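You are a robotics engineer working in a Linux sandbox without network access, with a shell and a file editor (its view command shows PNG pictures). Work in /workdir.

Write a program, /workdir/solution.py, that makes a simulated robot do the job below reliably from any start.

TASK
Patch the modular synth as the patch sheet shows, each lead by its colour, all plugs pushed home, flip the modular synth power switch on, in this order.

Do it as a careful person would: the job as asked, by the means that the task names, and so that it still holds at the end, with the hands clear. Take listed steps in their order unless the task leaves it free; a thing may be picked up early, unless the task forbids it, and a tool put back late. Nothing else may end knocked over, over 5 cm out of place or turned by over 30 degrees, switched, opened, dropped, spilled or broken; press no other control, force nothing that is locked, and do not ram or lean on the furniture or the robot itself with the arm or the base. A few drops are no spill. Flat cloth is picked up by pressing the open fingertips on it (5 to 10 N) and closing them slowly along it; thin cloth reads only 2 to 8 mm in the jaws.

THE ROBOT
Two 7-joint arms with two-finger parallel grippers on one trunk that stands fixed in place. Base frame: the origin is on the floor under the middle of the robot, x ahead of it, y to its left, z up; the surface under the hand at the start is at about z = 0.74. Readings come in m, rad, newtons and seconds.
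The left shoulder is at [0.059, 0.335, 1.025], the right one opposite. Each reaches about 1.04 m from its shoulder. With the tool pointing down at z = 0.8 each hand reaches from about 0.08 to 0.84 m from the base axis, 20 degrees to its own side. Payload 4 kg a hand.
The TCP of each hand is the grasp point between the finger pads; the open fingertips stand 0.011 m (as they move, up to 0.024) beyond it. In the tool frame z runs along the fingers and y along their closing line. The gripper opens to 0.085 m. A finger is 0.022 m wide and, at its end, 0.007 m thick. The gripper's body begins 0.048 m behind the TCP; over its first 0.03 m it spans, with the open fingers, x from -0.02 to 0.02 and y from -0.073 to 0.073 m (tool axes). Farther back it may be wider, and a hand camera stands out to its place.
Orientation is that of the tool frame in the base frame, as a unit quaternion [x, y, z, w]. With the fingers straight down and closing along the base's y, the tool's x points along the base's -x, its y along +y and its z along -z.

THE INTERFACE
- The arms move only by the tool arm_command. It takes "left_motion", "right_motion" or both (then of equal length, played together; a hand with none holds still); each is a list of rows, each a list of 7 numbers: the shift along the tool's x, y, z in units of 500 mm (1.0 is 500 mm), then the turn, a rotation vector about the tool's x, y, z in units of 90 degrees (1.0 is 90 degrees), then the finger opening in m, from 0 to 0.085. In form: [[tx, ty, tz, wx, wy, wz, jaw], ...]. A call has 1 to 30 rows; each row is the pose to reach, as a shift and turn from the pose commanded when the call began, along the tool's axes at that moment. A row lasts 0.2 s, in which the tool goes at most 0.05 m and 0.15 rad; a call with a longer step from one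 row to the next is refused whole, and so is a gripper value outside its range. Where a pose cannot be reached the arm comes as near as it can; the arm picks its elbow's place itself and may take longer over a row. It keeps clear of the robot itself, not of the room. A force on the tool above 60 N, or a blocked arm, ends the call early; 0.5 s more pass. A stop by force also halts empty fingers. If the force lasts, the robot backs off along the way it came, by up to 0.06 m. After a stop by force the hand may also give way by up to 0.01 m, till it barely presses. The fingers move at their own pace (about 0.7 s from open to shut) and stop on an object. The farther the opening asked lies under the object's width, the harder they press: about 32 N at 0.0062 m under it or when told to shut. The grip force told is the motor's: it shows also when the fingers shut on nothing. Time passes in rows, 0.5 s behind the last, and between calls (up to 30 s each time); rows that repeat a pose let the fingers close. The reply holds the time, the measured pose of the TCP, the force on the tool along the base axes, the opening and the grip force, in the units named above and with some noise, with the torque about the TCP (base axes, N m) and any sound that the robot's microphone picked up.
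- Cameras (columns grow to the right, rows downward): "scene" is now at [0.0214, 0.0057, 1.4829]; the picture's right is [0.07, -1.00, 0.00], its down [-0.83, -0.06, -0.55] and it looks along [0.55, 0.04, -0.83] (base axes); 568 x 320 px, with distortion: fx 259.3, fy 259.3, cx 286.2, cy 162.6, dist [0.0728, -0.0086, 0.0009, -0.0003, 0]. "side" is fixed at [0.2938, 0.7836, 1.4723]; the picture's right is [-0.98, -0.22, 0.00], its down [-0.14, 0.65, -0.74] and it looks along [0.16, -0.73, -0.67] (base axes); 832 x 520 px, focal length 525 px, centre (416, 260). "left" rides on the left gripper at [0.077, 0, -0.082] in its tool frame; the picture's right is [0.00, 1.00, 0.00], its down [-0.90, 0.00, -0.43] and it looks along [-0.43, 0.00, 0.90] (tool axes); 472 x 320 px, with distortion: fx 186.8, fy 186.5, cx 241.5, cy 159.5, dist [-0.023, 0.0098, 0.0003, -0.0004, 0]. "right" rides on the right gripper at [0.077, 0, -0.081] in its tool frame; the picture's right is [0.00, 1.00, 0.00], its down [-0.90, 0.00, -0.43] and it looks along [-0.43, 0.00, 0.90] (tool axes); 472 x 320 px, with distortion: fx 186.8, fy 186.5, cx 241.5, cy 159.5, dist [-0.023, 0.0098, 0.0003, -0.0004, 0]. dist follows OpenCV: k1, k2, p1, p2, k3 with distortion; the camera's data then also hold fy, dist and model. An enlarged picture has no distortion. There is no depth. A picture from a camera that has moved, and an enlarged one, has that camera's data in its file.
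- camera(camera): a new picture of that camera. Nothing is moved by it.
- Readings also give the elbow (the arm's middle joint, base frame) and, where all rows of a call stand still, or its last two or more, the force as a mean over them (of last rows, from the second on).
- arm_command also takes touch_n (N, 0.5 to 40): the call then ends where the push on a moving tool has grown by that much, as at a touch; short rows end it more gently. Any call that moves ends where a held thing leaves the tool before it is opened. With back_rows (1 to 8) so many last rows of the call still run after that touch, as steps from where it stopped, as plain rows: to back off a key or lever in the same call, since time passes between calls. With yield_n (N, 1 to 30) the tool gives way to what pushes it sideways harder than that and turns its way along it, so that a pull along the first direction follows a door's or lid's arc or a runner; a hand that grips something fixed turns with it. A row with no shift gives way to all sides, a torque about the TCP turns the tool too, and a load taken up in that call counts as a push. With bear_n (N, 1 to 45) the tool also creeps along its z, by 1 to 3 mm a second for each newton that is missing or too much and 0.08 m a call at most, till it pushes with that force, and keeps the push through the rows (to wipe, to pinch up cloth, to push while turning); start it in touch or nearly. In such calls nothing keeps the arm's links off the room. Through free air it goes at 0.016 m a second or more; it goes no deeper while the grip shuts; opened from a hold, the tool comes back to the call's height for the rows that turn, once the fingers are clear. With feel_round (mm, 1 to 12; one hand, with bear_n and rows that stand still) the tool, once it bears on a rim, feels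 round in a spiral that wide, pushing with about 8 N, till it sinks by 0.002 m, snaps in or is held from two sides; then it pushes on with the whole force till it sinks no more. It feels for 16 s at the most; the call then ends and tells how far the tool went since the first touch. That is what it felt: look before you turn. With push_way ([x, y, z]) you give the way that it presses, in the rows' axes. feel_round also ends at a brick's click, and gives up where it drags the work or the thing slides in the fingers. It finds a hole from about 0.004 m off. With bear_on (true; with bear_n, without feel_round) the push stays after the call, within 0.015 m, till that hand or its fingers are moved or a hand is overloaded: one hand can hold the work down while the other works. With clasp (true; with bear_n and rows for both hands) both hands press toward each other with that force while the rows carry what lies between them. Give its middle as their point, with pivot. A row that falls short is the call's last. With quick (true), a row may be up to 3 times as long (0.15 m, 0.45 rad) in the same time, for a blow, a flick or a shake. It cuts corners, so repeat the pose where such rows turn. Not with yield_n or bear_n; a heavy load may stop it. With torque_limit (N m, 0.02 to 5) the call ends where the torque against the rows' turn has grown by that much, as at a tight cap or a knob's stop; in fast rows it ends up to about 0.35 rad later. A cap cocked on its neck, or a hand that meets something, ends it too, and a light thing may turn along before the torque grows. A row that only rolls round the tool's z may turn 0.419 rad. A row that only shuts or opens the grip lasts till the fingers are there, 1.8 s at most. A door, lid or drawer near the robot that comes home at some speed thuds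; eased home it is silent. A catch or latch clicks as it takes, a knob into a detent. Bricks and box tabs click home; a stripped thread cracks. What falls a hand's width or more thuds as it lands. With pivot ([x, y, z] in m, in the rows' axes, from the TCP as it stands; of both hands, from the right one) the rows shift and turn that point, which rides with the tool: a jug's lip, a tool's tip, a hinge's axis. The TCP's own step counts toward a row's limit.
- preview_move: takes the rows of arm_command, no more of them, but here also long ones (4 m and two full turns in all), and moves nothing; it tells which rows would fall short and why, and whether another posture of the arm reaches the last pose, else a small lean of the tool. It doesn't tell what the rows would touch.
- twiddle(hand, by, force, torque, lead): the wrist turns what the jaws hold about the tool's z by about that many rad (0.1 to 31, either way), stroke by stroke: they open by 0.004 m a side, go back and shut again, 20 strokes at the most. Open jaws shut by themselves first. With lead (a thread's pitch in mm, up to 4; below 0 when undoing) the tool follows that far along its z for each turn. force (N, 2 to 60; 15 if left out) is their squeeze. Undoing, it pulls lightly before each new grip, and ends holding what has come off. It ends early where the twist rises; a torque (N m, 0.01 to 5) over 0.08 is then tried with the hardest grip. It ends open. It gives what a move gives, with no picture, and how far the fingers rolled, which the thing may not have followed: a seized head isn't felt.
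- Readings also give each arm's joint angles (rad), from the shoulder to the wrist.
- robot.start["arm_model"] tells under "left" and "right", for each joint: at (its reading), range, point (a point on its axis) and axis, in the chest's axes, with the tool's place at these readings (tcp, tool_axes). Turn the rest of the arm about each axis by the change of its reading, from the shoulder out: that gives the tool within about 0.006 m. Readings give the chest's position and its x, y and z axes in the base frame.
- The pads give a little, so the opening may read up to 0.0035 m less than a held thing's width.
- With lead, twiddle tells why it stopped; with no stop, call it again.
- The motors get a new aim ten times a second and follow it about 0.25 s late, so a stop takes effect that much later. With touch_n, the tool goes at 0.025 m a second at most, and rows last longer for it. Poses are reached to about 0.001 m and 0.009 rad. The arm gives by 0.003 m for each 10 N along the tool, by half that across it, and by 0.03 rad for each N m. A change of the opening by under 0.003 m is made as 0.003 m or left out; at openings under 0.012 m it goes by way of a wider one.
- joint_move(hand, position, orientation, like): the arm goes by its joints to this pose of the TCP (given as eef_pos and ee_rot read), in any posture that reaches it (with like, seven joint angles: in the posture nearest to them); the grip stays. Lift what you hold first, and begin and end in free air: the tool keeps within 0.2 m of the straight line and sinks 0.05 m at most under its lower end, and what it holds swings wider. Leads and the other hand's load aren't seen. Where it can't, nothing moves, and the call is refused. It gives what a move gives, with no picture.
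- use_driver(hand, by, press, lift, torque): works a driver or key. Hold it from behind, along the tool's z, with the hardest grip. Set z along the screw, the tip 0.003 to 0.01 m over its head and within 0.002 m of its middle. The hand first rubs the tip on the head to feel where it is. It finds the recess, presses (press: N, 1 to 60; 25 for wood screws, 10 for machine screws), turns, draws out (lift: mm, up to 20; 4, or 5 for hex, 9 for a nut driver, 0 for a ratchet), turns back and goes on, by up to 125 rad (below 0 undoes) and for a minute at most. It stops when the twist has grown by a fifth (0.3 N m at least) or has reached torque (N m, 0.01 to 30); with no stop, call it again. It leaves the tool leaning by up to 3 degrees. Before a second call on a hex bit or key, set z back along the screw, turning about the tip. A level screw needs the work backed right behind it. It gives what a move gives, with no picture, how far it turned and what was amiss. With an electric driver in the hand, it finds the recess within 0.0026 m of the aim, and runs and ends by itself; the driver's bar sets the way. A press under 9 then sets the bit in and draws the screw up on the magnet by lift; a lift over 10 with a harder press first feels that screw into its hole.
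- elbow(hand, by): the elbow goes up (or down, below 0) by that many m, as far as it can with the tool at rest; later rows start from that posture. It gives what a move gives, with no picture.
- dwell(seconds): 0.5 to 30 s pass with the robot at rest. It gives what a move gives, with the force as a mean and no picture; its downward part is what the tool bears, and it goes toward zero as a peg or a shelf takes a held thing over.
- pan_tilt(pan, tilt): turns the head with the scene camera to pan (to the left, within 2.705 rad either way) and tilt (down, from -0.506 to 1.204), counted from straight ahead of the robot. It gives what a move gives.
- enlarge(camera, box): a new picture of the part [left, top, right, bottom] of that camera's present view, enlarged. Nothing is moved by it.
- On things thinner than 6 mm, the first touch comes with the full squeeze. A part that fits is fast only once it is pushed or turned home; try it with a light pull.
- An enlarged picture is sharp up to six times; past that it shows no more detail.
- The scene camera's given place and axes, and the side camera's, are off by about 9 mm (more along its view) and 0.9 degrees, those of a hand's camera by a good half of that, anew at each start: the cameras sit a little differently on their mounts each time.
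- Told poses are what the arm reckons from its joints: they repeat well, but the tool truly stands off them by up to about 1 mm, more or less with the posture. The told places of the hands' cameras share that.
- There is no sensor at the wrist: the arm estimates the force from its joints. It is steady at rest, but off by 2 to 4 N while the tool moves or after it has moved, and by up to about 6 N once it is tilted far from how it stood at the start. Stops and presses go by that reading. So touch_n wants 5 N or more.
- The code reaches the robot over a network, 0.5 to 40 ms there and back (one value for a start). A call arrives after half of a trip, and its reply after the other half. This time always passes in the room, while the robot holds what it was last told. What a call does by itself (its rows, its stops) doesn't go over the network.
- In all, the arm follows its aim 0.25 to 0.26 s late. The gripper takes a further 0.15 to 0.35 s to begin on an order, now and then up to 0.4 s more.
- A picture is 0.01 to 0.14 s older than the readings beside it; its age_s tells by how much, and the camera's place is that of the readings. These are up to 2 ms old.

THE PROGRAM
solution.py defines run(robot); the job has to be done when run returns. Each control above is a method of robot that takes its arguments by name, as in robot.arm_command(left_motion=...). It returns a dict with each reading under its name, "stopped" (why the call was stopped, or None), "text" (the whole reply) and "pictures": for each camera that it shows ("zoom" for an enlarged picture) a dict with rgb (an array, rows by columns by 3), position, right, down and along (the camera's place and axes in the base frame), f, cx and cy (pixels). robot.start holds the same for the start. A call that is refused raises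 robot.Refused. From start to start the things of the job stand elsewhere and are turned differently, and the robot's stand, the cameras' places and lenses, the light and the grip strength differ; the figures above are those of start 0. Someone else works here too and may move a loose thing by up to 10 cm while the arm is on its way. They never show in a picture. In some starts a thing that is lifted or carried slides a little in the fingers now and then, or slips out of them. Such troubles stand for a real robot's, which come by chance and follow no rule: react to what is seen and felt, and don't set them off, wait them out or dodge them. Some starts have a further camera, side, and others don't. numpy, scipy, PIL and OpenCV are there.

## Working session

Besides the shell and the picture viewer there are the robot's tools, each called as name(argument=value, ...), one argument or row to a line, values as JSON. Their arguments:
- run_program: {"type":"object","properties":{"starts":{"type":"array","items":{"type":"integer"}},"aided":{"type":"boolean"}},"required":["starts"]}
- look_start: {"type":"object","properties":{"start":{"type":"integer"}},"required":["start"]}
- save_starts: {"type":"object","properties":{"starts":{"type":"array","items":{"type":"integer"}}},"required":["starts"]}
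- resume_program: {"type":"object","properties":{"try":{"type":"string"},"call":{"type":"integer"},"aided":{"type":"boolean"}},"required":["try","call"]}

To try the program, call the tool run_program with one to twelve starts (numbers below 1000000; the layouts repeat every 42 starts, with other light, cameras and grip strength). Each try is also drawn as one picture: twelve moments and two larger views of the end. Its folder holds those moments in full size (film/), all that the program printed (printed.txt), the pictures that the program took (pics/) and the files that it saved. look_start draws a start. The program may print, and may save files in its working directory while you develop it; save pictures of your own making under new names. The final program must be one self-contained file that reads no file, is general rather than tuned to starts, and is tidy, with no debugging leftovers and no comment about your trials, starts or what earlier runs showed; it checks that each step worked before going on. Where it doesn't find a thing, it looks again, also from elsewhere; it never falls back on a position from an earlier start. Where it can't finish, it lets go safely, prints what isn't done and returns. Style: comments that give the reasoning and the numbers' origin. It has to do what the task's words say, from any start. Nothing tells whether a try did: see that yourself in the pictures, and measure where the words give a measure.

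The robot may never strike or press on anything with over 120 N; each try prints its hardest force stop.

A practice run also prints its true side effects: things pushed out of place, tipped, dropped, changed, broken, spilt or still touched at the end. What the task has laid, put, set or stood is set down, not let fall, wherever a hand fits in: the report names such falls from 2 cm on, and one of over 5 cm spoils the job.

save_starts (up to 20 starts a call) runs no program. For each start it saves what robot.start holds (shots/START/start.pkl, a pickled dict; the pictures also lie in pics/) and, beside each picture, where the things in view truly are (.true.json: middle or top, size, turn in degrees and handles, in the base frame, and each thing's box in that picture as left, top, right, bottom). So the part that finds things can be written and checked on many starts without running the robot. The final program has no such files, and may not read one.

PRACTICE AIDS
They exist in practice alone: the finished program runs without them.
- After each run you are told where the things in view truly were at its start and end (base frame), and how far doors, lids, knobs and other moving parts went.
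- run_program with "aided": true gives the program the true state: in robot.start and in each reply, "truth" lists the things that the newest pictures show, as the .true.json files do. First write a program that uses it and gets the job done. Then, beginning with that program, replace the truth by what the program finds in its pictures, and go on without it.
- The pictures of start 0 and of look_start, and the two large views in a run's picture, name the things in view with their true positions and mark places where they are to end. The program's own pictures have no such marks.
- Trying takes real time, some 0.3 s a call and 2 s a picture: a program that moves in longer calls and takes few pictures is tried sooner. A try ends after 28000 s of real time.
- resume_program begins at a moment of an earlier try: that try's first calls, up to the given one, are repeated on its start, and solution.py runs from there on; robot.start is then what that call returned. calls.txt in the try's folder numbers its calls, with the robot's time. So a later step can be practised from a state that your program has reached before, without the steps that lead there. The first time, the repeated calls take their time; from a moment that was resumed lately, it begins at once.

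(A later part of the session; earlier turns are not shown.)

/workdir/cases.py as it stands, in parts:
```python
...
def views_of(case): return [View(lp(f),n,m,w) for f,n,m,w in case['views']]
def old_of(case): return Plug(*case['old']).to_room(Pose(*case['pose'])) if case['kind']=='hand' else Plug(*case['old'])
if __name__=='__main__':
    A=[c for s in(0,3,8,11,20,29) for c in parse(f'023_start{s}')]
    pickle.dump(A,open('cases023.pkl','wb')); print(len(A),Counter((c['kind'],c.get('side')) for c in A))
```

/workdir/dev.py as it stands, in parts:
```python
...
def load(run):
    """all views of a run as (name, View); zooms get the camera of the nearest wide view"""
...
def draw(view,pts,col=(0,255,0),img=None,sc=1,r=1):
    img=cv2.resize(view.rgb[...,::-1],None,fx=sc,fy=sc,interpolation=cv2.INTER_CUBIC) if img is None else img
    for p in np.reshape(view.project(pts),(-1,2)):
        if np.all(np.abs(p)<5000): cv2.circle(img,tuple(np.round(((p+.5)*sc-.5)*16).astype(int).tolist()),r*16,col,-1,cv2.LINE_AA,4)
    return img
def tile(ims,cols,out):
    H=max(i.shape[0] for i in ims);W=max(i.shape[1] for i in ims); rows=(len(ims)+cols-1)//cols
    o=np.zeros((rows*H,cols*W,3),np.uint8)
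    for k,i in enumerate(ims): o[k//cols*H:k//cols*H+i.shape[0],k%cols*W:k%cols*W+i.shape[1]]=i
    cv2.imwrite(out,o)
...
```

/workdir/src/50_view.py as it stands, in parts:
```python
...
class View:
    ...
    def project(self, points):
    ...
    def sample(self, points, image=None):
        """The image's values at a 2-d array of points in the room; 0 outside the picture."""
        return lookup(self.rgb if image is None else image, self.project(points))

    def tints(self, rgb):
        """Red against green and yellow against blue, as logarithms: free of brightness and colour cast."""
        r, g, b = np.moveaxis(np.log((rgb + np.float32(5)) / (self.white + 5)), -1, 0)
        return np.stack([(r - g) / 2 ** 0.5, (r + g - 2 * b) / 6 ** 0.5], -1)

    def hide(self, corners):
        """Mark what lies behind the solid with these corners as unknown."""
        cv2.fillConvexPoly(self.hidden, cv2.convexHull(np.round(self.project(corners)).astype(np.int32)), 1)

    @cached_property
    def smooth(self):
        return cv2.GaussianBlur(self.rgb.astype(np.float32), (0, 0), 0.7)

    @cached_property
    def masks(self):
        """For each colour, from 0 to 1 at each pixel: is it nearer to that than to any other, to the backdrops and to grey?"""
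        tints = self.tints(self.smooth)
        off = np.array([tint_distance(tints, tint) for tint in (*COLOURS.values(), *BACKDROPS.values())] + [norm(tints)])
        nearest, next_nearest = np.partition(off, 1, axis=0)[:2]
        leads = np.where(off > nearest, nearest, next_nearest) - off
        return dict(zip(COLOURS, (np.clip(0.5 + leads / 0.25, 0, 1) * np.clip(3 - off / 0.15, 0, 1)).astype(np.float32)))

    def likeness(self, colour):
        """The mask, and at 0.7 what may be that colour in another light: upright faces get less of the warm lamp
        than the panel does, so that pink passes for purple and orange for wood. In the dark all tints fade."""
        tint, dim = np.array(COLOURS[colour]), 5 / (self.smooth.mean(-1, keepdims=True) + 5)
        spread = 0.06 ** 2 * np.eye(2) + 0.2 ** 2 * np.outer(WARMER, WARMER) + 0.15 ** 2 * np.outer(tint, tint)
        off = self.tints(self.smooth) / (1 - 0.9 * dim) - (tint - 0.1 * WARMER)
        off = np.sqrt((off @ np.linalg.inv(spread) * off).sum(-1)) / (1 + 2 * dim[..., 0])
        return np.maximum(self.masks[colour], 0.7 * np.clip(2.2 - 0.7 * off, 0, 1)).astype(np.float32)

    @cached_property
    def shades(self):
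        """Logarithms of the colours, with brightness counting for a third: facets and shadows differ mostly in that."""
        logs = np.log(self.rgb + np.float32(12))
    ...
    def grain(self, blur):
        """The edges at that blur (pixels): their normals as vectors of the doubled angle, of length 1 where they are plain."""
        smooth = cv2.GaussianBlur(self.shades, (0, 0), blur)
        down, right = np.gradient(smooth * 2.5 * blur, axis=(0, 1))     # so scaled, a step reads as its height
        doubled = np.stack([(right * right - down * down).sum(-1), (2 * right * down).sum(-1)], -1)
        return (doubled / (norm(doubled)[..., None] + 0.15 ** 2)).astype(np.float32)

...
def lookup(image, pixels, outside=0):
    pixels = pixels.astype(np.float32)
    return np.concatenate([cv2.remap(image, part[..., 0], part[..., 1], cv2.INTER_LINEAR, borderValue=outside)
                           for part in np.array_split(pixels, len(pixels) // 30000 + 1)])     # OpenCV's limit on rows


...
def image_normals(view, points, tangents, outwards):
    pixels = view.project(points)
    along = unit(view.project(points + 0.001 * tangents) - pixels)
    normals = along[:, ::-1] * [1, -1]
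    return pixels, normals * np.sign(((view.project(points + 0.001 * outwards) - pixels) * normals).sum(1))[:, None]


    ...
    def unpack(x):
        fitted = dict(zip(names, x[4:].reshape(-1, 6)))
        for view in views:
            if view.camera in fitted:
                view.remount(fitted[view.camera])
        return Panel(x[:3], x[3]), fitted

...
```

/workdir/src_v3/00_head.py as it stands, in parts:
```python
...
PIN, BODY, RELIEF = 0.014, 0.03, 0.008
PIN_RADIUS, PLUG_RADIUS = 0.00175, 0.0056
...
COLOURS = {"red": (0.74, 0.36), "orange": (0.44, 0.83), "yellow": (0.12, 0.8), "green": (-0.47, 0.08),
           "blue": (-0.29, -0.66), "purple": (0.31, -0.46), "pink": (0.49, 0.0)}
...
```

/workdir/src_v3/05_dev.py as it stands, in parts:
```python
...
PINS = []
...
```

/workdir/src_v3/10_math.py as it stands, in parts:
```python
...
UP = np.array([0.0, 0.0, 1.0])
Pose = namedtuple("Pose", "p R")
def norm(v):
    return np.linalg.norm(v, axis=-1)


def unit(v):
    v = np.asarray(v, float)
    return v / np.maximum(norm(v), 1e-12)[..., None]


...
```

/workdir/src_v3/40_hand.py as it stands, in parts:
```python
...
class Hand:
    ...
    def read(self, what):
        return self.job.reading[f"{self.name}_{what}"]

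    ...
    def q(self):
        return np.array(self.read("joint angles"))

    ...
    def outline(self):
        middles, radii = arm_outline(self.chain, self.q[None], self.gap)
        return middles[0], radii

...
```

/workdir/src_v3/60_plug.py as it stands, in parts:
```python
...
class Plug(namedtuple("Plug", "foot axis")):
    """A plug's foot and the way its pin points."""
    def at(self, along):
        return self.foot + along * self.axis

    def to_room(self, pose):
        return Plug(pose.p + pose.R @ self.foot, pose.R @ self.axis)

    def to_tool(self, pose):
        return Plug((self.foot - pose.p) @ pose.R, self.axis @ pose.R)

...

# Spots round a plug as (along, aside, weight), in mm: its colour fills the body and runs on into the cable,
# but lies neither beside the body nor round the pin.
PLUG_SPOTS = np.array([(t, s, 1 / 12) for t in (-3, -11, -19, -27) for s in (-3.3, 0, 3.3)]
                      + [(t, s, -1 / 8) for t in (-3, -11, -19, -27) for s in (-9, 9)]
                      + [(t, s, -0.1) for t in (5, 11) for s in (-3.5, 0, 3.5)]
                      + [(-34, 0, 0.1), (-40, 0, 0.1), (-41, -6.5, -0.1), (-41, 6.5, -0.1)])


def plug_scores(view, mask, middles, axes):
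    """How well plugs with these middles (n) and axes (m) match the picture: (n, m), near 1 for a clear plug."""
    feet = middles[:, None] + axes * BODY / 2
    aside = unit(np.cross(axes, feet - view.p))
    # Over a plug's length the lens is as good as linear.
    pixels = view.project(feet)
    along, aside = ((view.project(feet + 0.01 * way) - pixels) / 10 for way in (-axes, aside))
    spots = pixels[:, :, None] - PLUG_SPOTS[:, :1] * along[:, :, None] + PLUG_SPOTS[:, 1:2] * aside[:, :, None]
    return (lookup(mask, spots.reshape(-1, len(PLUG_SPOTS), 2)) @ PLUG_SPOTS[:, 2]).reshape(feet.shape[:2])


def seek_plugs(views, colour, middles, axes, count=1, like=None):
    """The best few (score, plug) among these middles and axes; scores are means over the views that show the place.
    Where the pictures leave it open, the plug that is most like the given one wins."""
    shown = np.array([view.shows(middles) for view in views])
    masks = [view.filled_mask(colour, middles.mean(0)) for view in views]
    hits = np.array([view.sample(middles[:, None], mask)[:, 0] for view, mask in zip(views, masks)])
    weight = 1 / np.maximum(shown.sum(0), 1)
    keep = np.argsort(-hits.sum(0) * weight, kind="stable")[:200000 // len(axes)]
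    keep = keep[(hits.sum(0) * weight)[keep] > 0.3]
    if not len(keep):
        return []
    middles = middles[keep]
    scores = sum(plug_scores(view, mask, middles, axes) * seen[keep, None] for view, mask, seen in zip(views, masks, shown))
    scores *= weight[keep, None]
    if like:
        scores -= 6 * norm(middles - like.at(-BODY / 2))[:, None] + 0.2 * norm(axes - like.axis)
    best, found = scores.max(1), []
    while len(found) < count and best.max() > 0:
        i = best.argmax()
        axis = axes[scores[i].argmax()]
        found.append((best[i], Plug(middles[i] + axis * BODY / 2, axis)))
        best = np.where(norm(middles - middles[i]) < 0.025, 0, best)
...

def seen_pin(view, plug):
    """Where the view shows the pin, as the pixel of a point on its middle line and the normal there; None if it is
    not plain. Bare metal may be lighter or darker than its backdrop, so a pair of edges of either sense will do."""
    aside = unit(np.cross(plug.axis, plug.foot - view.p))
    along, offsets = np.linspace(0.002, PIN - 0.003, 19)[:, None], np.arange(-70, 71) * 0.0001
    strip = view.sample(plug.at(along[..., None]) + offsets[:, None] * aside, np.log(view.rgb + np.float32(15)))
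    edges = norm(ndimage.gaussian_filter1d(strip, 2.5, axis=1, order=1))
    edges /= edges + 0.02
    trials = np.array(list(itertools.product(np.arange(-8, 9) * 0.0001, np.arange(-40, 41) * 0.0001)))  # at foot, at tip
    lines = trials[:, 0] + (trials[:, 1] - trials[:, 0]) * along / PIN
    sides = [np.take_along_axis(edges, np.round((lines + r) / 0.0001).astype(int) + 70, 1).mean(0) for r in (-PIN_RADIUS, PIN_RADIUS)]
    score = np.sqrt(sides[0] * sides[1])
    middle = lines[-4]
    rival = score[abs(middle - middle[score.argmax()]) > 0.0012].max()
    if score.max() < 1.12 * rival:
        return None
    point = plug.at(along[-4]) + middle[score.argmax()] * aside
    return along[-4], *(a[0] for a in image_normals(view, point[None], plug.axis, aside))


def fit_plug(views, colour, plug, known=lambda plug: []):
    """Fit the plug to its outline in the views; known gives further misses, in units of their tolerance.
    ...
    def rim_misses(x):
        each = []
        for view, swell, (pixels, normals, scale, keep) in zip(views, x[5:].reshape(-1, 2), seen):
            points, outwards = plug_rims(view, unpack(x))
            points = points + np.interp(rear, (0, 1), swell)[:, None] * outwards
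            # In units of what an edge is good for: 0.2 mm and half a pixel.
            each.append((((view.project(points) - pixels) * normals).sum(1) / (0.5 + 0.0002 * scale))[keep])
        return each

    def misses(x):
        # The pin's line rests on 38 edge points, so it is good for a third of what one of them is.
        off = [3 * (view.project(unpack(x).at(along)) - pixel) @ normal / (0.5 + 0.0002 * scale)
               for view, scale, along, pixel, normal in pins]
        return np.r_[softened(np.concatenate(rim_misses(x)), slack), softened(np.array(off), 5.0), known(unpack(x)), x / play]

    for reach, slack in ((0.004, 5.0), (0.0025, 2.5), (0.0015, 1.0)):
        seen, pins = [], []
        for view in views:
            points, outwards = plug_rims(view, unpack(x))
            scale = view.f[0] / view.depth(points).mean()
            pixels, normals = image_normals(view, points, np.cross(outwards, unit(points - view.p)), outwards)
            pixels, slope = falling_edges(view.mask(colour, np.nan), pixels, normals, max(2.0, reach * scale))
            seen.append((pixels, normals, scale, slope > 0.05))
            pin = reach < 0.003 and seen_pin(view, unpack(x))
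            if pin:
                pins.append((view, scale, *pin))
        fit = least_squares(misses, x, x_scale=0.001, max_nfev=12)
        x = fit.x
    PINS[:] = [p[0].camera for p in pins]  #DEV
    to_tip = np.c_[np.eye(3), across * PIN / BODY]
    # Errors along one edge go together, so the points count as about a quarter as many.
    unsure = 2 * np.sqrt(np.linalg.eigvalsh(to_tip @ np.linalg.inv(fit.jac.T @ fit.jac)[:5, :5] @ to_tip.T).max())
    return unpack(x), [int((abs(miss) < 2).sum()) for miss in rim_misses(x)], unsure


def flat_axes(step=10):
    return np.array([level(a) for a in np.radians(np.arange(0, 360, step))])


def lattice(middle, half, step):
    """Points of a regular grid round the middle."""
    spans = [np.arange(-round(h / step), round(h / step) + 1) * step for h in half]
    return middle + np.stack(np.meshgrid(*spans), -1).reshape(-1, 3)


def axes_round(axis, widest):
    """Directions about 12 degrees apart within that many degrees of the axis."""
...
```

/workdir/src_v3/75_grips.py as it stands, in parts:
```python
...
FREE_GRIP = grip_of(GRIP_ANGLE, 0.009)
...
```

View /workdir/v/a.png

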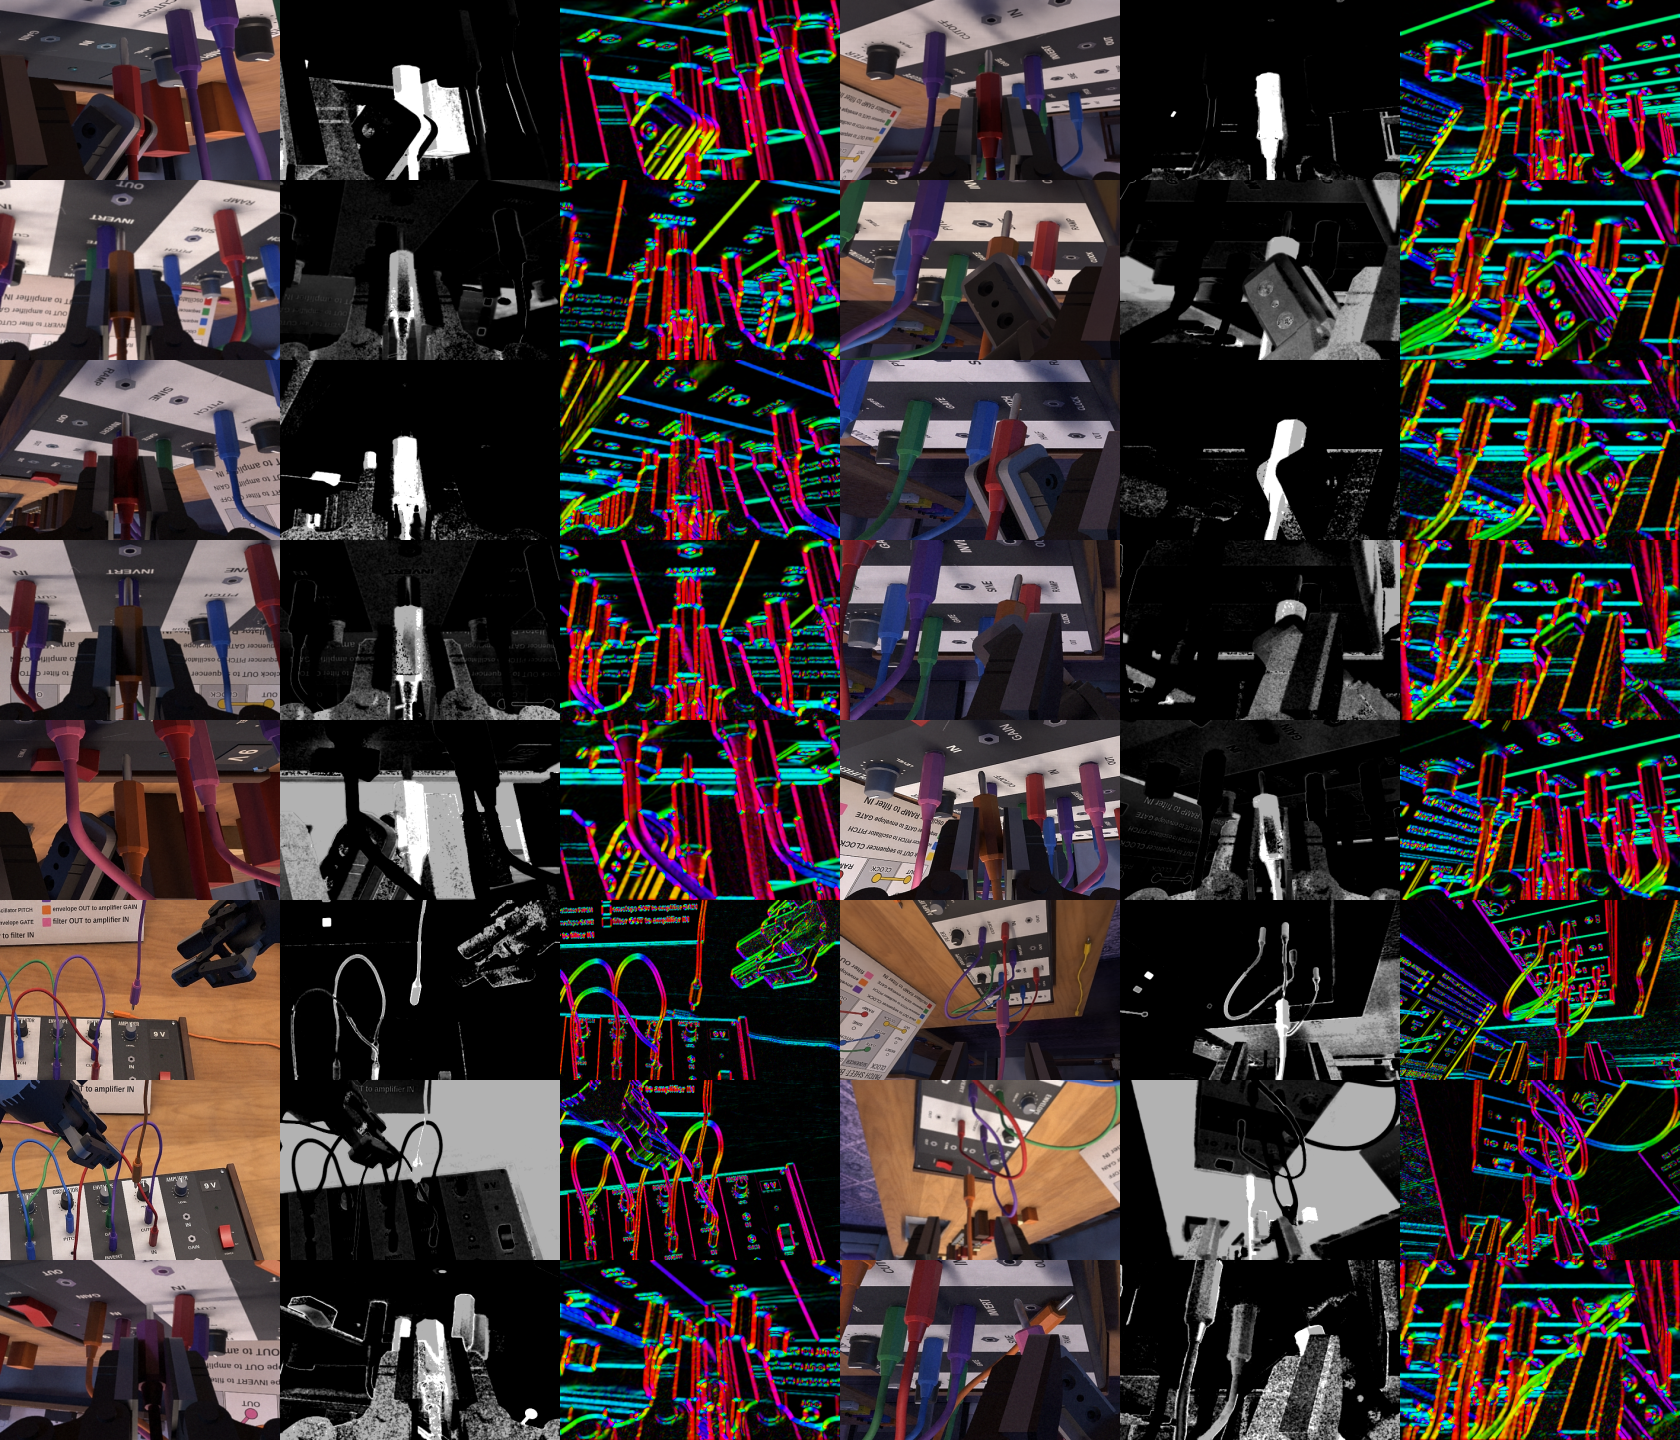

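```bash
cd /workdir; export OMP_NUM_THREADS=1
python - <<'E'
s=open('src/50_view.py').read()
a=s.index("    def likeness(self"); b=s.index("    @cached_property\n    def shades")
s=s[:a]+'''    def likeness(self, colour):
        """The mask, and at 0.7 what may be that colour in the shade: upright faces get less of the warm lamp
        than the panel does, so that pink passes for purple and orange for wood. In the dark all tints fade."""
        rgb, tint = cv2.GaussianBlur(self.smooth, (0, 0), 0.7), np.array(COLOURS[colour])
        bright = rgb.mean(-1)
        spread = 0.06 ** 2 * np.eye(2) + 0.2 ** 2 * np.outer(WARMER, WARMER) + 0.15 ** 2 * np.outer(tint, tint)
        off = self.tints(rgb) * (1 + 4 / (bright[..., None] + 3)) - (tint - 0.1 * WARMER)
        off = np.sqrt((off @ np.linalg.inv(spread) * off).sum(-1))
        shaded = np.clip(2.2 - 0.7 * off, 0, 1) * np.clip((0.7 - bright / self.white.mean()) / 0.15, 0, 1)
        return np.maximum(self.masks[colour], 0.7 * shaded).astype(np.float32)

'''+s[b:]
open('src/50_view.py','w').write(s)

s=open('src/60_plug.py').read()
a=s.index("# Spots round a plug"); b=s.index("def seen_pin")
s=s[:a]+'''# Spots round a plug as (along, aside, weight), in mm: its colour fills the body and runs on into the cable,
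# but lies neither beside the body nor round the pin.
PLUG_SPOTS = np.array([(t, s, 1 / 12) for t in (-3, -11, -19, -27) for s in (-3.3, 0, 3.3)]
                      + [(t, s, -1 / 16) for t in (-3, -11, -19, -27) for s in (-9, 9)]
                      + [(t, s, -0.07) for t in (5, 11) for s in (-3.5, 0, 3.5)]
                      + [(-34, 0, 0.1), (-40, 0, 0.1), (-41, -6.5, -0.05), (-41, 6.5, -0.05)])
# Points of its outline as (along, aside, over), in m: the body's sides, the cable's sleeve, and the foot's rim,
# which bulges "over" the axis where the plug is seen aslant. The pin's sides come last.
PLUG_RIMS = np.array([(t, side * r, over) for t, r, over in
                      [(t, PLUG_RADIUS, 0) for t in np.linspace(-0.002, 0.003 - BODY, 11)]
                      + [(-BODY - t, 0.0038 - 0.16 * t, 0) for t in (0.002, 0.0045, 0.007, 0.01)]
                      + [(0, s, np.sqrt(0.005 ** 2 - s * s)) for s in (0.0024, 0.0029, 0.0034, 0.0039)]
                      + [(t, PIN_RADIUS, 0) for t in (0.0035, 0.006, 0.0085, 0.011)] for side in (-1, 1)])
ON_PIN = PLUG_RIMS[:, 0] > 0


def plug_rims(view, plug, rims=PLUG_RIMS[~ON_PIN]):
    """Points on the outline of a plug (or of many) as this camera sees it, and the way out of the outline there."""
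    foot, axis = plug.foot[..., None, :], plug.axis[..., None, :]
    aside = unit(np.cross(axis, foot - view.p))
    over = np.cross(axis, aside) * np.sign((axis * (foot - view.p)).sum(-1, keepdims=True))
    along, across, bulge = rims.T[..., None]
    return foot + along * axis + across * aside + bulge * over, np.where(bulge > 0, axis, np.sign(across) * aside)


def colour_scores(view, likeness, middles, axes):
    """How well plugs with these middles (n) and axes (m) match the colours: (n, m), above 1 for a clear plug."""
    feet = middles[:, None] + axes * BODY / 2
    aside = unit(np.cross(axes, feet - view.p))
    # Over a plug's length the lens is as good as linear.
    pixels = view.project(feet)
    along, aside = ((view.project(feet + 0.01 * way) - pixels) / 10 for way in (-axes, aside))
    spots = pixels[:, :, None] - PLUG_SPOTS[:, :1] * along[:, :, None] + PLUG_SPOTS[:, 1:2] * aside[:, :, None]
    return (lookup(likeness, spots.reshape(-1, len(PLUG_SPOTS), 2)) @ PLUG_SPOTS[:, 2]).reshape(feet.shape[:2])


def outline_scores(view, likeness, grain, plugs):
    """How much of each plug's outline lies on an edge of the right direction, with the plug's colour inside
    the body and not inside the pin: near 1 for a clear plug. What is hidden counts a little."""
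    points, outwards = plug_rims(view, plugs, PLUG_RIMS)
    pixels = view.project(points)
    inside = view.project(points - 0.0015 * outwards)
    x, y = np.moveaxis(unit(pixels - inside), -1, 0)
    edge = lookup(grain, pixels)
    edge = np.maximum(edge[..., 0] * (x * x - y * y) + edge[..., 1] * 2 * x * y, 0)
    colour = np.minimum(lookup(likeness, inside) / 0.7, 1)
    hidden = lookup(view.hidden, pixels)
    return ((1 - hidden) * edge * np.where(ON_PIN, 1 - colour, colour) + 0.3 * hidden).mean(-1)


def seek_plugs(views, colour, middles, axes, count=1, like=None):
    """The best few (score, plug) among these middles and axes: sifted by colour, then judged by colour and outline.
    Scores are means of the two best views, near 1 for a clear plug. Where the pictures leave it open,
    the plug that is most like the given one wins."""
    def best_two(each):
        return np.sort(each, axis=0)[-2:].mean(0)

    def judged(plugs, by_colour):
        return 0.3 * by_colour + 0.7 * best_two([outline_scores(*layer, plugs) for layer in zip(views, likenesses, grains)])

    scales = [view.scale(middles.mean(0)) for view in views]
    grains = [view.grain(max(0.7, 0.0006 * scale)) for view, scale in zip(views, scales)]
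    likenesses = [view.likeness(colour) for view in views]
    fills = [np.where(view.hidden, 0.4, likeness).astype(np.float32) for view, likeness in zip(views, likenesses)]
    hits = best_two([view.sample(middles[:, None], cv2.GaussianBlur(fill, (0, 0), 0.002 * scale))[:, 0]
                     for view, fill, scale in zip(views, fills, scales)])
    middles = middles[np.argsort(-hits, kind="stable")[:min(200000 // len(axes), (hits > 0.25).sum())]]
    if not len(middles):
        return []
    scores = best_two([colour_scores(view, fill, middles, axes) for view, fill in zip(views, fills)])
    i, j = np.unravel_index(np.argsort(-scores, axis=None)[:8000], scores.shape)
    middles, plugs = middles[i], Plug(middles[i] + axes[j] * BODY / 2, axes[j])
    scores = judged(plugs, scores[i, j])
    ranks = scores - (3 * norm(middles - like.at(-BODY / 2)) + 0.08 * norm(plugs.axis - like.axis) if like else 0)
    found = []
    while len(found) < count and ranks.max() > 0:
        k = ranks.argmax()
        found.append((scores[k], Plug(plugs.foot[k], plugs.axis[k])))
        ranks = np.where(norm(middles - middles[k]) < 0.025, 0, ranks)
    return found


def seen_rims_of(view, likeness, plug, reach):
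    """The plug's outline as the view shows it, sought within reach (m): pixels, normals, and which are plain.
    Of the edges near a point the one counts that is strong, near, and has the plug's colour inside it."""
    points, outwards = plug_rims(view, plug)
    pixels, normals = image_normals(view, points, np.cross(outwards, unit(points - view.p)), outwards)
    scale = view.scale(plug.foot)
    reach, blur = max(1.5, reach * scale), max(0.7, 0.00025 * scale)
    offsets = np.arange(-reach - 3 * blur, reach + 3 * blur, 0.25)
    lines = pixels[:, None] + offsets[:, None] * normals[:, None]
    sideways = normals[:, None, ::-1] * [1, -1] * np.where(PLUG_RIMS[~ON_PIN, 2] > 0, 0.0002, 0.0006)[:, None, None] * scale
    profile = np.mean([lookup(view.shades, lines + k * sideways) for k in (-2, -1, 0, 1, 2)], 0)
    step = 10 * blur * norm(ndimage.gaussian_filter1d(profile, 4 * blur, axis=1, order=1, mode="nearest"))
    inside, outside = (lookup(likeness, lines + side * 3 * blur * normals[:, None]) for side in (-1, 1))
    peaks = (step >= np.roll(step, 1, 1)) & (step >= np.roll(step, -1, 1)) & (abs(offsets) <= reach)
    merit = peaks * np.sqrt(step) * (0.15 + inside) * (1.3 - outside) * (1 - 0.4 * (offsets / reach) ** 2)
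    best = np.arange(len(pixels)), merit.argmax(1)
    plain = (merit[best] > 0) & (step[best] > 0.07) & (inside[best] > 0.15) & (lookup(view.hidden, lines, 1)[best] == 0)
    return lines[best], normals, plain


'''+s[b:]
a=s.index("    for reach, slack in ((0.004"); b=s.index("        fit = least_squares(misses, x")
s=s[:a]+'''    likenesses = [view.likeness(colour) for view in views]
    for reach, slack in ((0.003, 4.0), (0.002, 2.0), (0.0012, 1.0)):
        seen = [seen_rims_of(view, likeness, unpack(x), reach) for view, likeness in zip(views, likenesses)]
        pins = [(view, *pin) for view in views if reach < 0.003 and (pin := seen_pin(view, unpack(x)))]
'''+s[b:]
s=s.replace("for view, swell, (pixels, normals, scale, keep) in zip(views, x[5:].reshape(-1, 2), seen):","for view, swell, (pixels, normals, keep) in zip(views, x[5:].reshape(-1, 2), seen):")
s=s.replace("/ (0.5 + 0.0002 * scale))[keep])","/ (0.5 + 0.0002 * view.scale(first.foot)))[keep])")
s=s.replace("""@ normal / (0.5 + 0.0002 * scale)
               for view, scale, along, pixel, normal in pins]""","""@ normal / (0.5 + 0.0002 * view.scale(first.foot))
               for view, along, pixel, normal in pins]""")
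open('src/60_plug.py','w').write(s)
E
cat > t33.py <<'E'
from cases import *
import multiprocessing as mp
def solve(c):
    views=views_of(c); t=time.time()
    if c['kind']=='hand':
        pose=Pose(*c['pose']); was=Plug(*c['was'])
        if not (0.015<norm(was.foot)<0.06 and was.foot[0]>-0.003): was=FREE_GRIP
        for view in views:
            aside = (view.p - pose.p) @ pose.R[:, 1]
            if abs(aside) > 0.015:
                finger = itertools.product((-0.013, 0.013), np.sign(aside) * np.array([PLUG_RADIUS, 0.013]), (-0.04, 0.027))
                view.hide(pose.p + np.array(list(finger)) @ pose.R.T)
        middles = pose.p + lattice(np.array([0, 0, 0.022]), (0.02, 0.001, 0.02), 0.002) @ pose.R.T
        middles = pose.p + np.array([(x,y,z) for x in np.arange(-.02,.021,.002) for y in(-.001,0,.001) for z in np.arange(0.002,.043,.002)]) @ pose.R.T
        axes=flat_axes(5)[:, [0, 2, 1]]; axes=axes[axes@was.axis>0.4]
        found = seek_plugs(views, c['colour'], middles, axes @ pose.R.T, like=was.to_room(pose))
        def known(plug):
            grip = plug.to_tool(pose)
            return [grip.at(-BODY / 2)[1] / 0.0015, grip.axis[1] / 0.02, *(grip.foot - was.foot) / 0.005, *(grip.axis - was.axis) / 0.15]
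    else:
        near=old_of(c).at(-BODY/2)+np.array([.007,-.005,.004]); known=lambda p:[]
        found=seek_plugs(views,c['colour'],lattice(near,*(((.09,.09,.06),.004) if len(views)==3 else ((.03,)*3,.003))),axes_round(-UP,65))
    if not found: return dict(score=0,plug=None,agree=[0]*len(views),t=time.time()-t)
    plug,agree,unsure=fit_plug(views,c['colour'],found[0][1],known)
    after=[float(outline_scores(v,v.likeness(c['colour']),v.grain(max(.7,.0004*v.scale(plug.foot))),Plug(plug.foot[None],plug.axis[None]))[0]) for v in views]
    return dict(score=found[0][0],seek=tuple(found[0][1]),plug=tuple(plug),agree=agree,unsure=unsure,pins=list(PINS),after=after,t=time.time()-t)
def pic(c,r,W=280):
    ims=[]
    for v in views_of(c):
        im=v.rgb[...,::-1].copy(); p=Plug(*r['plug']) if r['plug'] else old_of(c)
        for q,col in((old_of(c),(0,255,255)),(p,(255,255,255))):
            for x in v.project(np.vstack([plug_rims(v,q)[0],q.at(PIN)])): cv2.circle(im,tuple(np.clip(np.round(x*16),-9e4,9e4).astype(int).tolist()),int(np.clip(v.scale(p.foot)*.005,8,22)),col,-1,cv2.LINE_AA,4)
        m=np.clip(v.project(p.at(-.01)),0,v.size); h=max(35,.04*v.scale(p.foot)); k=W/2/h
        ims.append(cv2.warpAffine(im,np.array([[k,0,W/2-k*m[0]],[0,k,W/2-k*m[1]]]),(W,W),flags=cv2.INTER_CUBIC))
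    im=np.hstack(ims); cv2.putText(im,f"{c['run'][9:]}/{c['call']} {r['score']:.2f} {r['agree']} {np.round(r.get('after',0),2)} was{c['agree']}",(3,14),0,.45,(0,255,0),1); return im
def pick(A,what):
    return [c for c in A if {'side':c['kind']=='hand' and c['side'],'grip':c['kind']=='hand' and not c['side'],'air':c['kind']=='air'}[what]]
if __name__=='__main__':
    A=pick(pickle.load(open('cases023.pkl','rb')),sys.argv[1])[::int(sys.argv[2]) if len(sys.argv)>2 else 1]
    with mp.Pool(2) as P: R=P.map(solve,A)
    pickle.dump((A,R),open(f'v/res_{sys.argv[1]}.pkl','wb'))
    d=np.array([norm(Plug(*r['plug']).at(PIN)-old_of(c).at(PIN))*1e3 if r['plug'] else 99 for c,r in zip(A,R)])
    print(len(A),'time',np.mean([r['t'] for r in R]),'tip diff pct',np.percentile(d,[25,50,75,90]),'>2mm',(d>2).sum())
    print('score pct',np.percentile([r['score'] for r in R],[0,5,25,50,75]),'min agree',np.percentile([sorted(r['agree'])[-2:][0] for r in R],[0,5,25,50,75]))
E
cat > t34.py <<'E'
from t33 import *
# t34.py what sortkey first n
A,R=pickle.load(open(f'v/res_{sys.argv[1]}.pkl','rb'))
key=dict(diff=lambda c,r:-(norm(Plug(*r['plug']).at(PIN)-old_of(c).at(PIN)) if r['plug'] else 1),score=lambda c,r:r['score'],agree=lambda c,r:sorted(r['agree'])[-2:][0],after=lambda c,r:sorted(r.get('after',[0]))[-2:][0])[sys.argv[2]]
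L=sorted(zip(A,R),key=lambda x:key(*x))[int(sys.argv[3])::int(sys.argv[4]) if len(sys.argv)>4 else 1][:12]
print([round(float(key(*x)),4) for x in L])
tile([pic(c,r,280 if len(c['views'])<3 else 186) for c,r in L],3,'v/a.png')
E
time python t33.py side; python t34.py side diff 0 4
```

```text
298 time 0.6213693682779402 tip diff pct [ 0.7281  1.1591  5.7402 16.1656] >2mm 101
score pct [0.2408 0.3772 0.516  0.6136 0.6771] min agree [ 0.  5. 13. 21. 26.]
[-0.0465, -0.0346, -0.0274, -0.0219, -0.0202, -0.0184, -0.0169, -0.0162, -0.0159, -0.0156, -0.015, -0.014]
real	1m37.700s
user	3m0.737s
sys	0m7.479s
```

View /workdir/v/a.png

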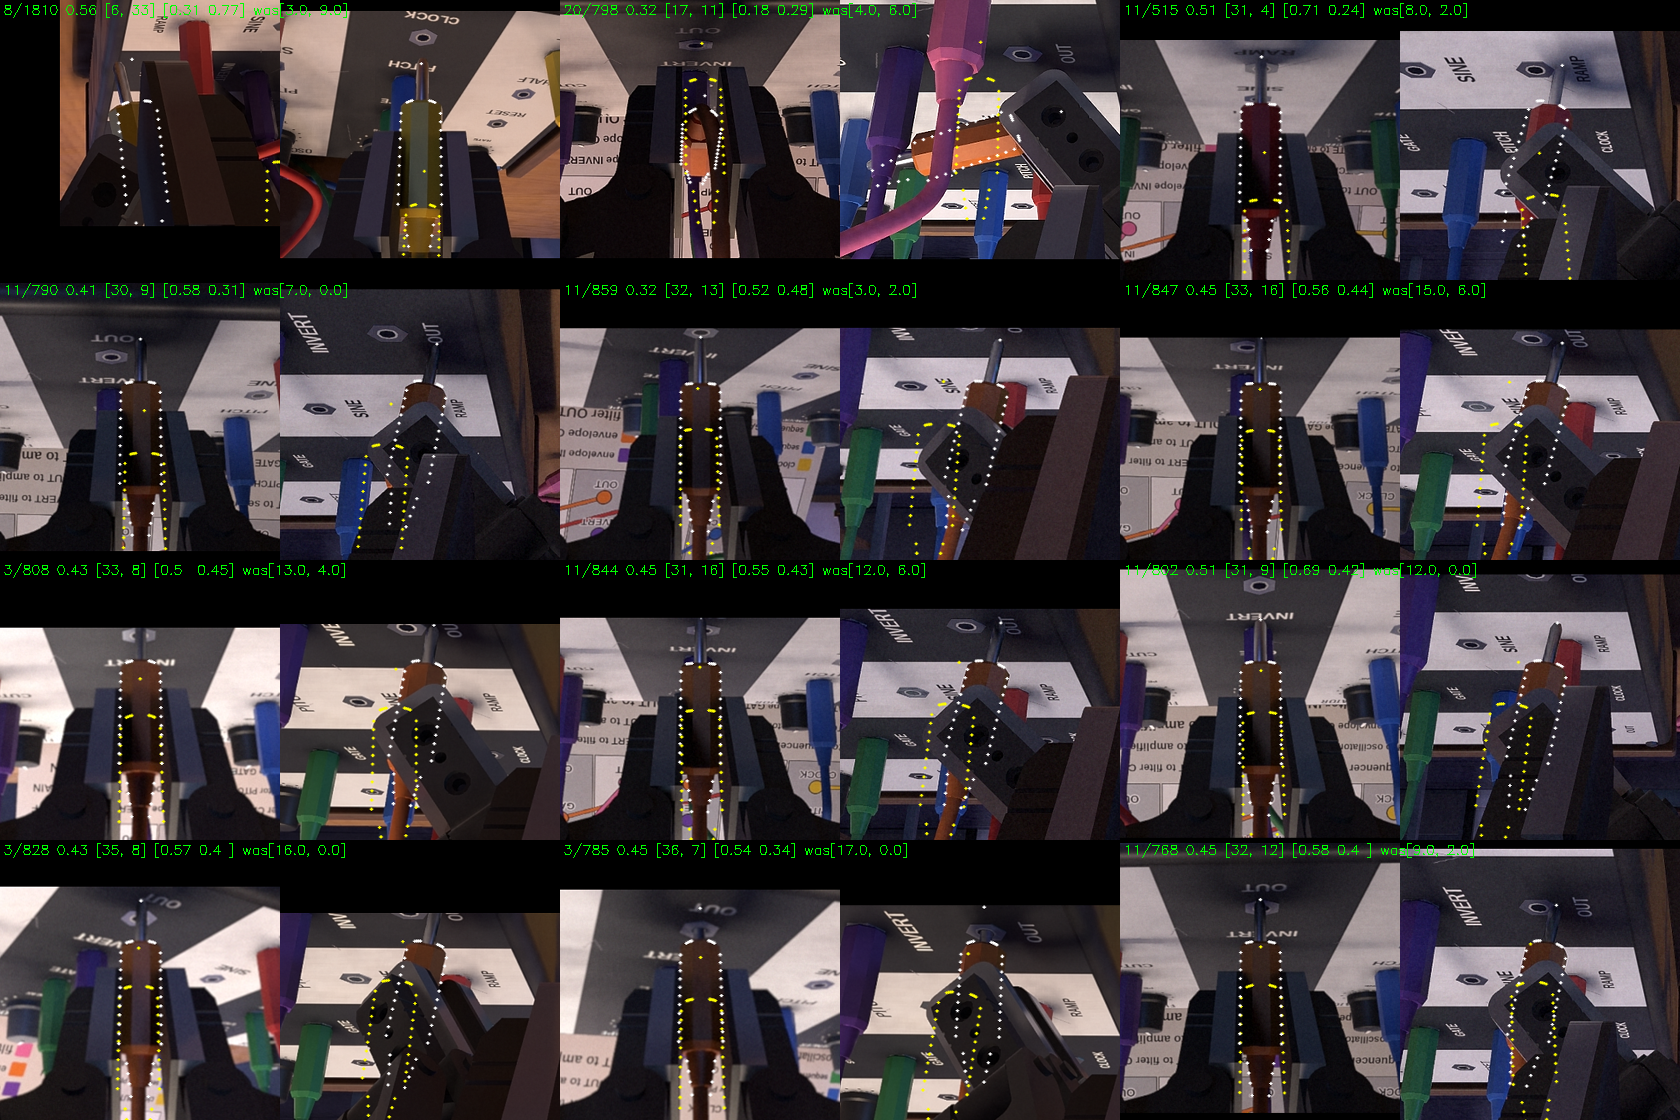

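```bash
cd /workdir; export OMP_NUM_THREADS=1; python t34.py side after 0 3
```

```text
[0.085, 0.1455, 0.1736, 0.1842, 0.2135, 0.2514, 0.2914, 0.3041, 0.3147, 0.3307, 0.3381, 0.3446]
```

View /workdir/v/a.png

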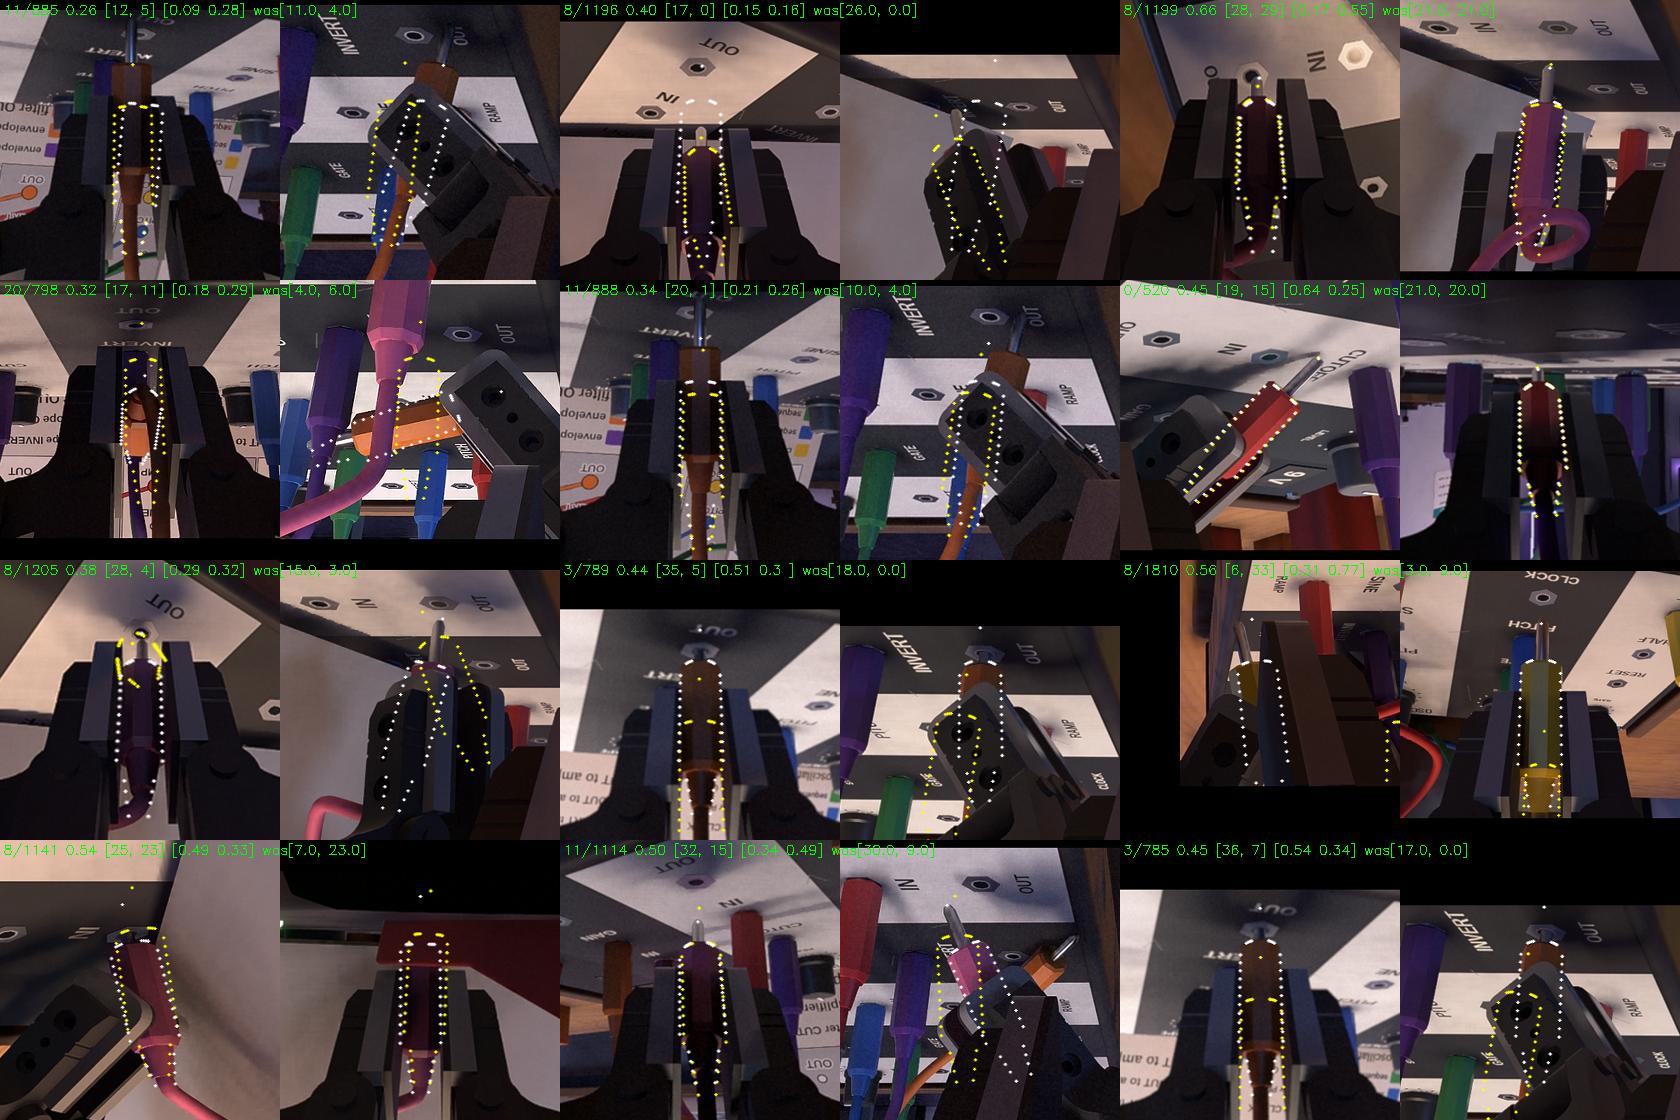

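```bash
cd /workdir; export OMP_NUM_THREADS=1; python - <<'E'
s=open('src/60_plug.py').read()
s=s.replace("ranks = scores - (3 * norm(middles - like.at(-BODY / 2)) + 0.08 * norm(plugs.axis - like.axis) if like else 0)",
"ranks = scores - (0.06 * np.tanh((norm(middles - like.at(-BODY / 2)) + BODY * norm(plugs.axis - like.axis)) / 0.02) if like else 0)")
open('src/60_plug.py','w').write(s)
E
grep "c\(48[4-9]\|50[5-9]\) " runs/023_start11/log.txt | cut -c1-200; cat > t35.py <<'E'
from t33 import *
A=pickle.load(open('cases023.pkl','rb')); ims=[]
for a in sys.argv[1:]:
    run,call=a.split('/'); c=[c for c in A if c['run']==f'023_start{run}' and c['call']==int(call)][0]; r=solve(c); p=Plug(*r['plug'])
    if 'pose' in c: print(p.to_tool(Pose(*c['pose'])),Plug(*r['seek']).to_tool(Pose(*c['pose'])),c['was'])
    print(r['score'],r['agree'],r['pins'],r['after']); row=[]
    for v in views_of(c):
        im=draw(v,plug_rims(v,Plug(*r['seek']))[0],(0,255,255),sc=2); im=draw(v,plug_rims(v,p,PLUG_RIMS)[0],(255,255,255),im,2)
        px,n,ok=seen_rims_of(v,v.likeness(c['colour']),p,.002)
        for x in px[ok]: cv2.circle(im,tuple(np.round((x+.5)*2-.5).astype(int).tolist()),2,(0,255,0),-1)
        m=v.project(p.at(-.01))*2; h=max(70,.07*v.scale(p.foot)); k=210/h
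        ims.append(cv2.warpAffine(im,np.array([[k,0,210-k*m[0]],[0,k,210-k*m[1]]]),(420,420),flags=cv2.INTER_CUBIC))
tile(ims,4,'v/a.png')
E
python t35.py 11/487 11/515 11/885 0/472
```

```text
[593s c485 f55] synth ['left', 'right'] [ 0.0601  0.5312 -0.2025] 0.0008 0.6044
[593s c485 f55] registered left [-0.1806 -0.129  -0.082  -0.4681 -0.9307 -1.1078] 0.74
[593s c485 f55] registered right [ 0.3778  0.9673  0.1252  0.2335 -0.7453 -1.5838] 0.7018
[593s c487 f55] in_hand left 0.9437 [ 9.6783  0.1374 36.8161] 39.8259 -0.0003 [27, 8] ['left'] 2.3318 0.0118
[593s c487 f56] align [ 0.5781 -1.8385 15.789 ] [ 0.0135 -0.0162 -0.9998]
[628s c506 f58] synth ['left', 'right'] [ 0.0893 -0.3285 -0.1352] 0.0006 0.6304
[628s c506 f58] registered left [ 0.5493 -0.0507  0.0841  0.3737 -3.398  -2.5461] 0.7696
[628s c506 f58] registered right [ 0.3883  0.7073  0.2182  0.3786 -1.4946 -1.9742] 0.7062
[628s c508 f58] in_hand left 0.3447 [ 4.7576  0.2449 31.4831] 46.97 0.0055 [17, 0] [] 6.446 0.0111
[628s c508 f59] align [ 1.8275 -0.1997 21.4059] [-0.0528  0.0004 -0.9986]
Plug(foot=array([ 0.0108, -0.0009,  0.0338]), axis=array([0.6782, 0.0086, 0.7349])) Plug(foot=array([ 0.0106, -0.001 ,  0.0346]), axis=array([0.7071, 0.    , 0.7071])) (array([0.0106, 0.0007, 0.0359]), array([ 0.6567, -0.0048,  0.7541]))
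0.7236057595103923 [35, 22] ['left', 'right'] [0.6873997488464133, 0.5764221761394454]
Plug(foot=array([ 0.0125, -0.0004,  0.0322]), axis=array([0.8444, 0.0131, 0.5356])) Plug(foot=array([0.013 , 0.    , 0.0315]), axis=array([ 0.866, -0.   ,  0.5  ])) (array([0.0048, 0.0002, 0.0315]), array([0.731 , 0.0055, 0.6824]))
0.5072453940993357 [31, 4] ['left', 'right'] [0.7075184594533239, 0.2449515872638245]
Plug(foot=array([0.0047, 0.0028, 0.0249]), axis=array([0.8174, 0.0902, 0.569 ])) Plug(foot=array([ 0.0015, -0.    ,  0.0276]), axis=array([ 0.766 , -0.    ,  0.6428])) (array([-0.0001,  0.0008,  0.0304]), array([0.7218, 0.0289, 0.6915]))
0.25888427928999574 [12, 5] ['left'] [0.0850020372592863, 0.2758260454758139]
Plug(foot=array([0.0124, 0.0003, 0.0387]), axis=array([ 0.6479, -0.0044,  0.7617])) Plug(foot=array([0.0116, 0.001 , 0.0395]), axis=array([0.6428, 0.    , 0.766 ])) (array([0.0124, 0.0011, 0.0397]), array([ 0.6766, -0.0112,  0.7363]))
0.6894369546480397 [25, 36] ['left', 'right'] [0.5531423710697061, 0.782527036641506]
```

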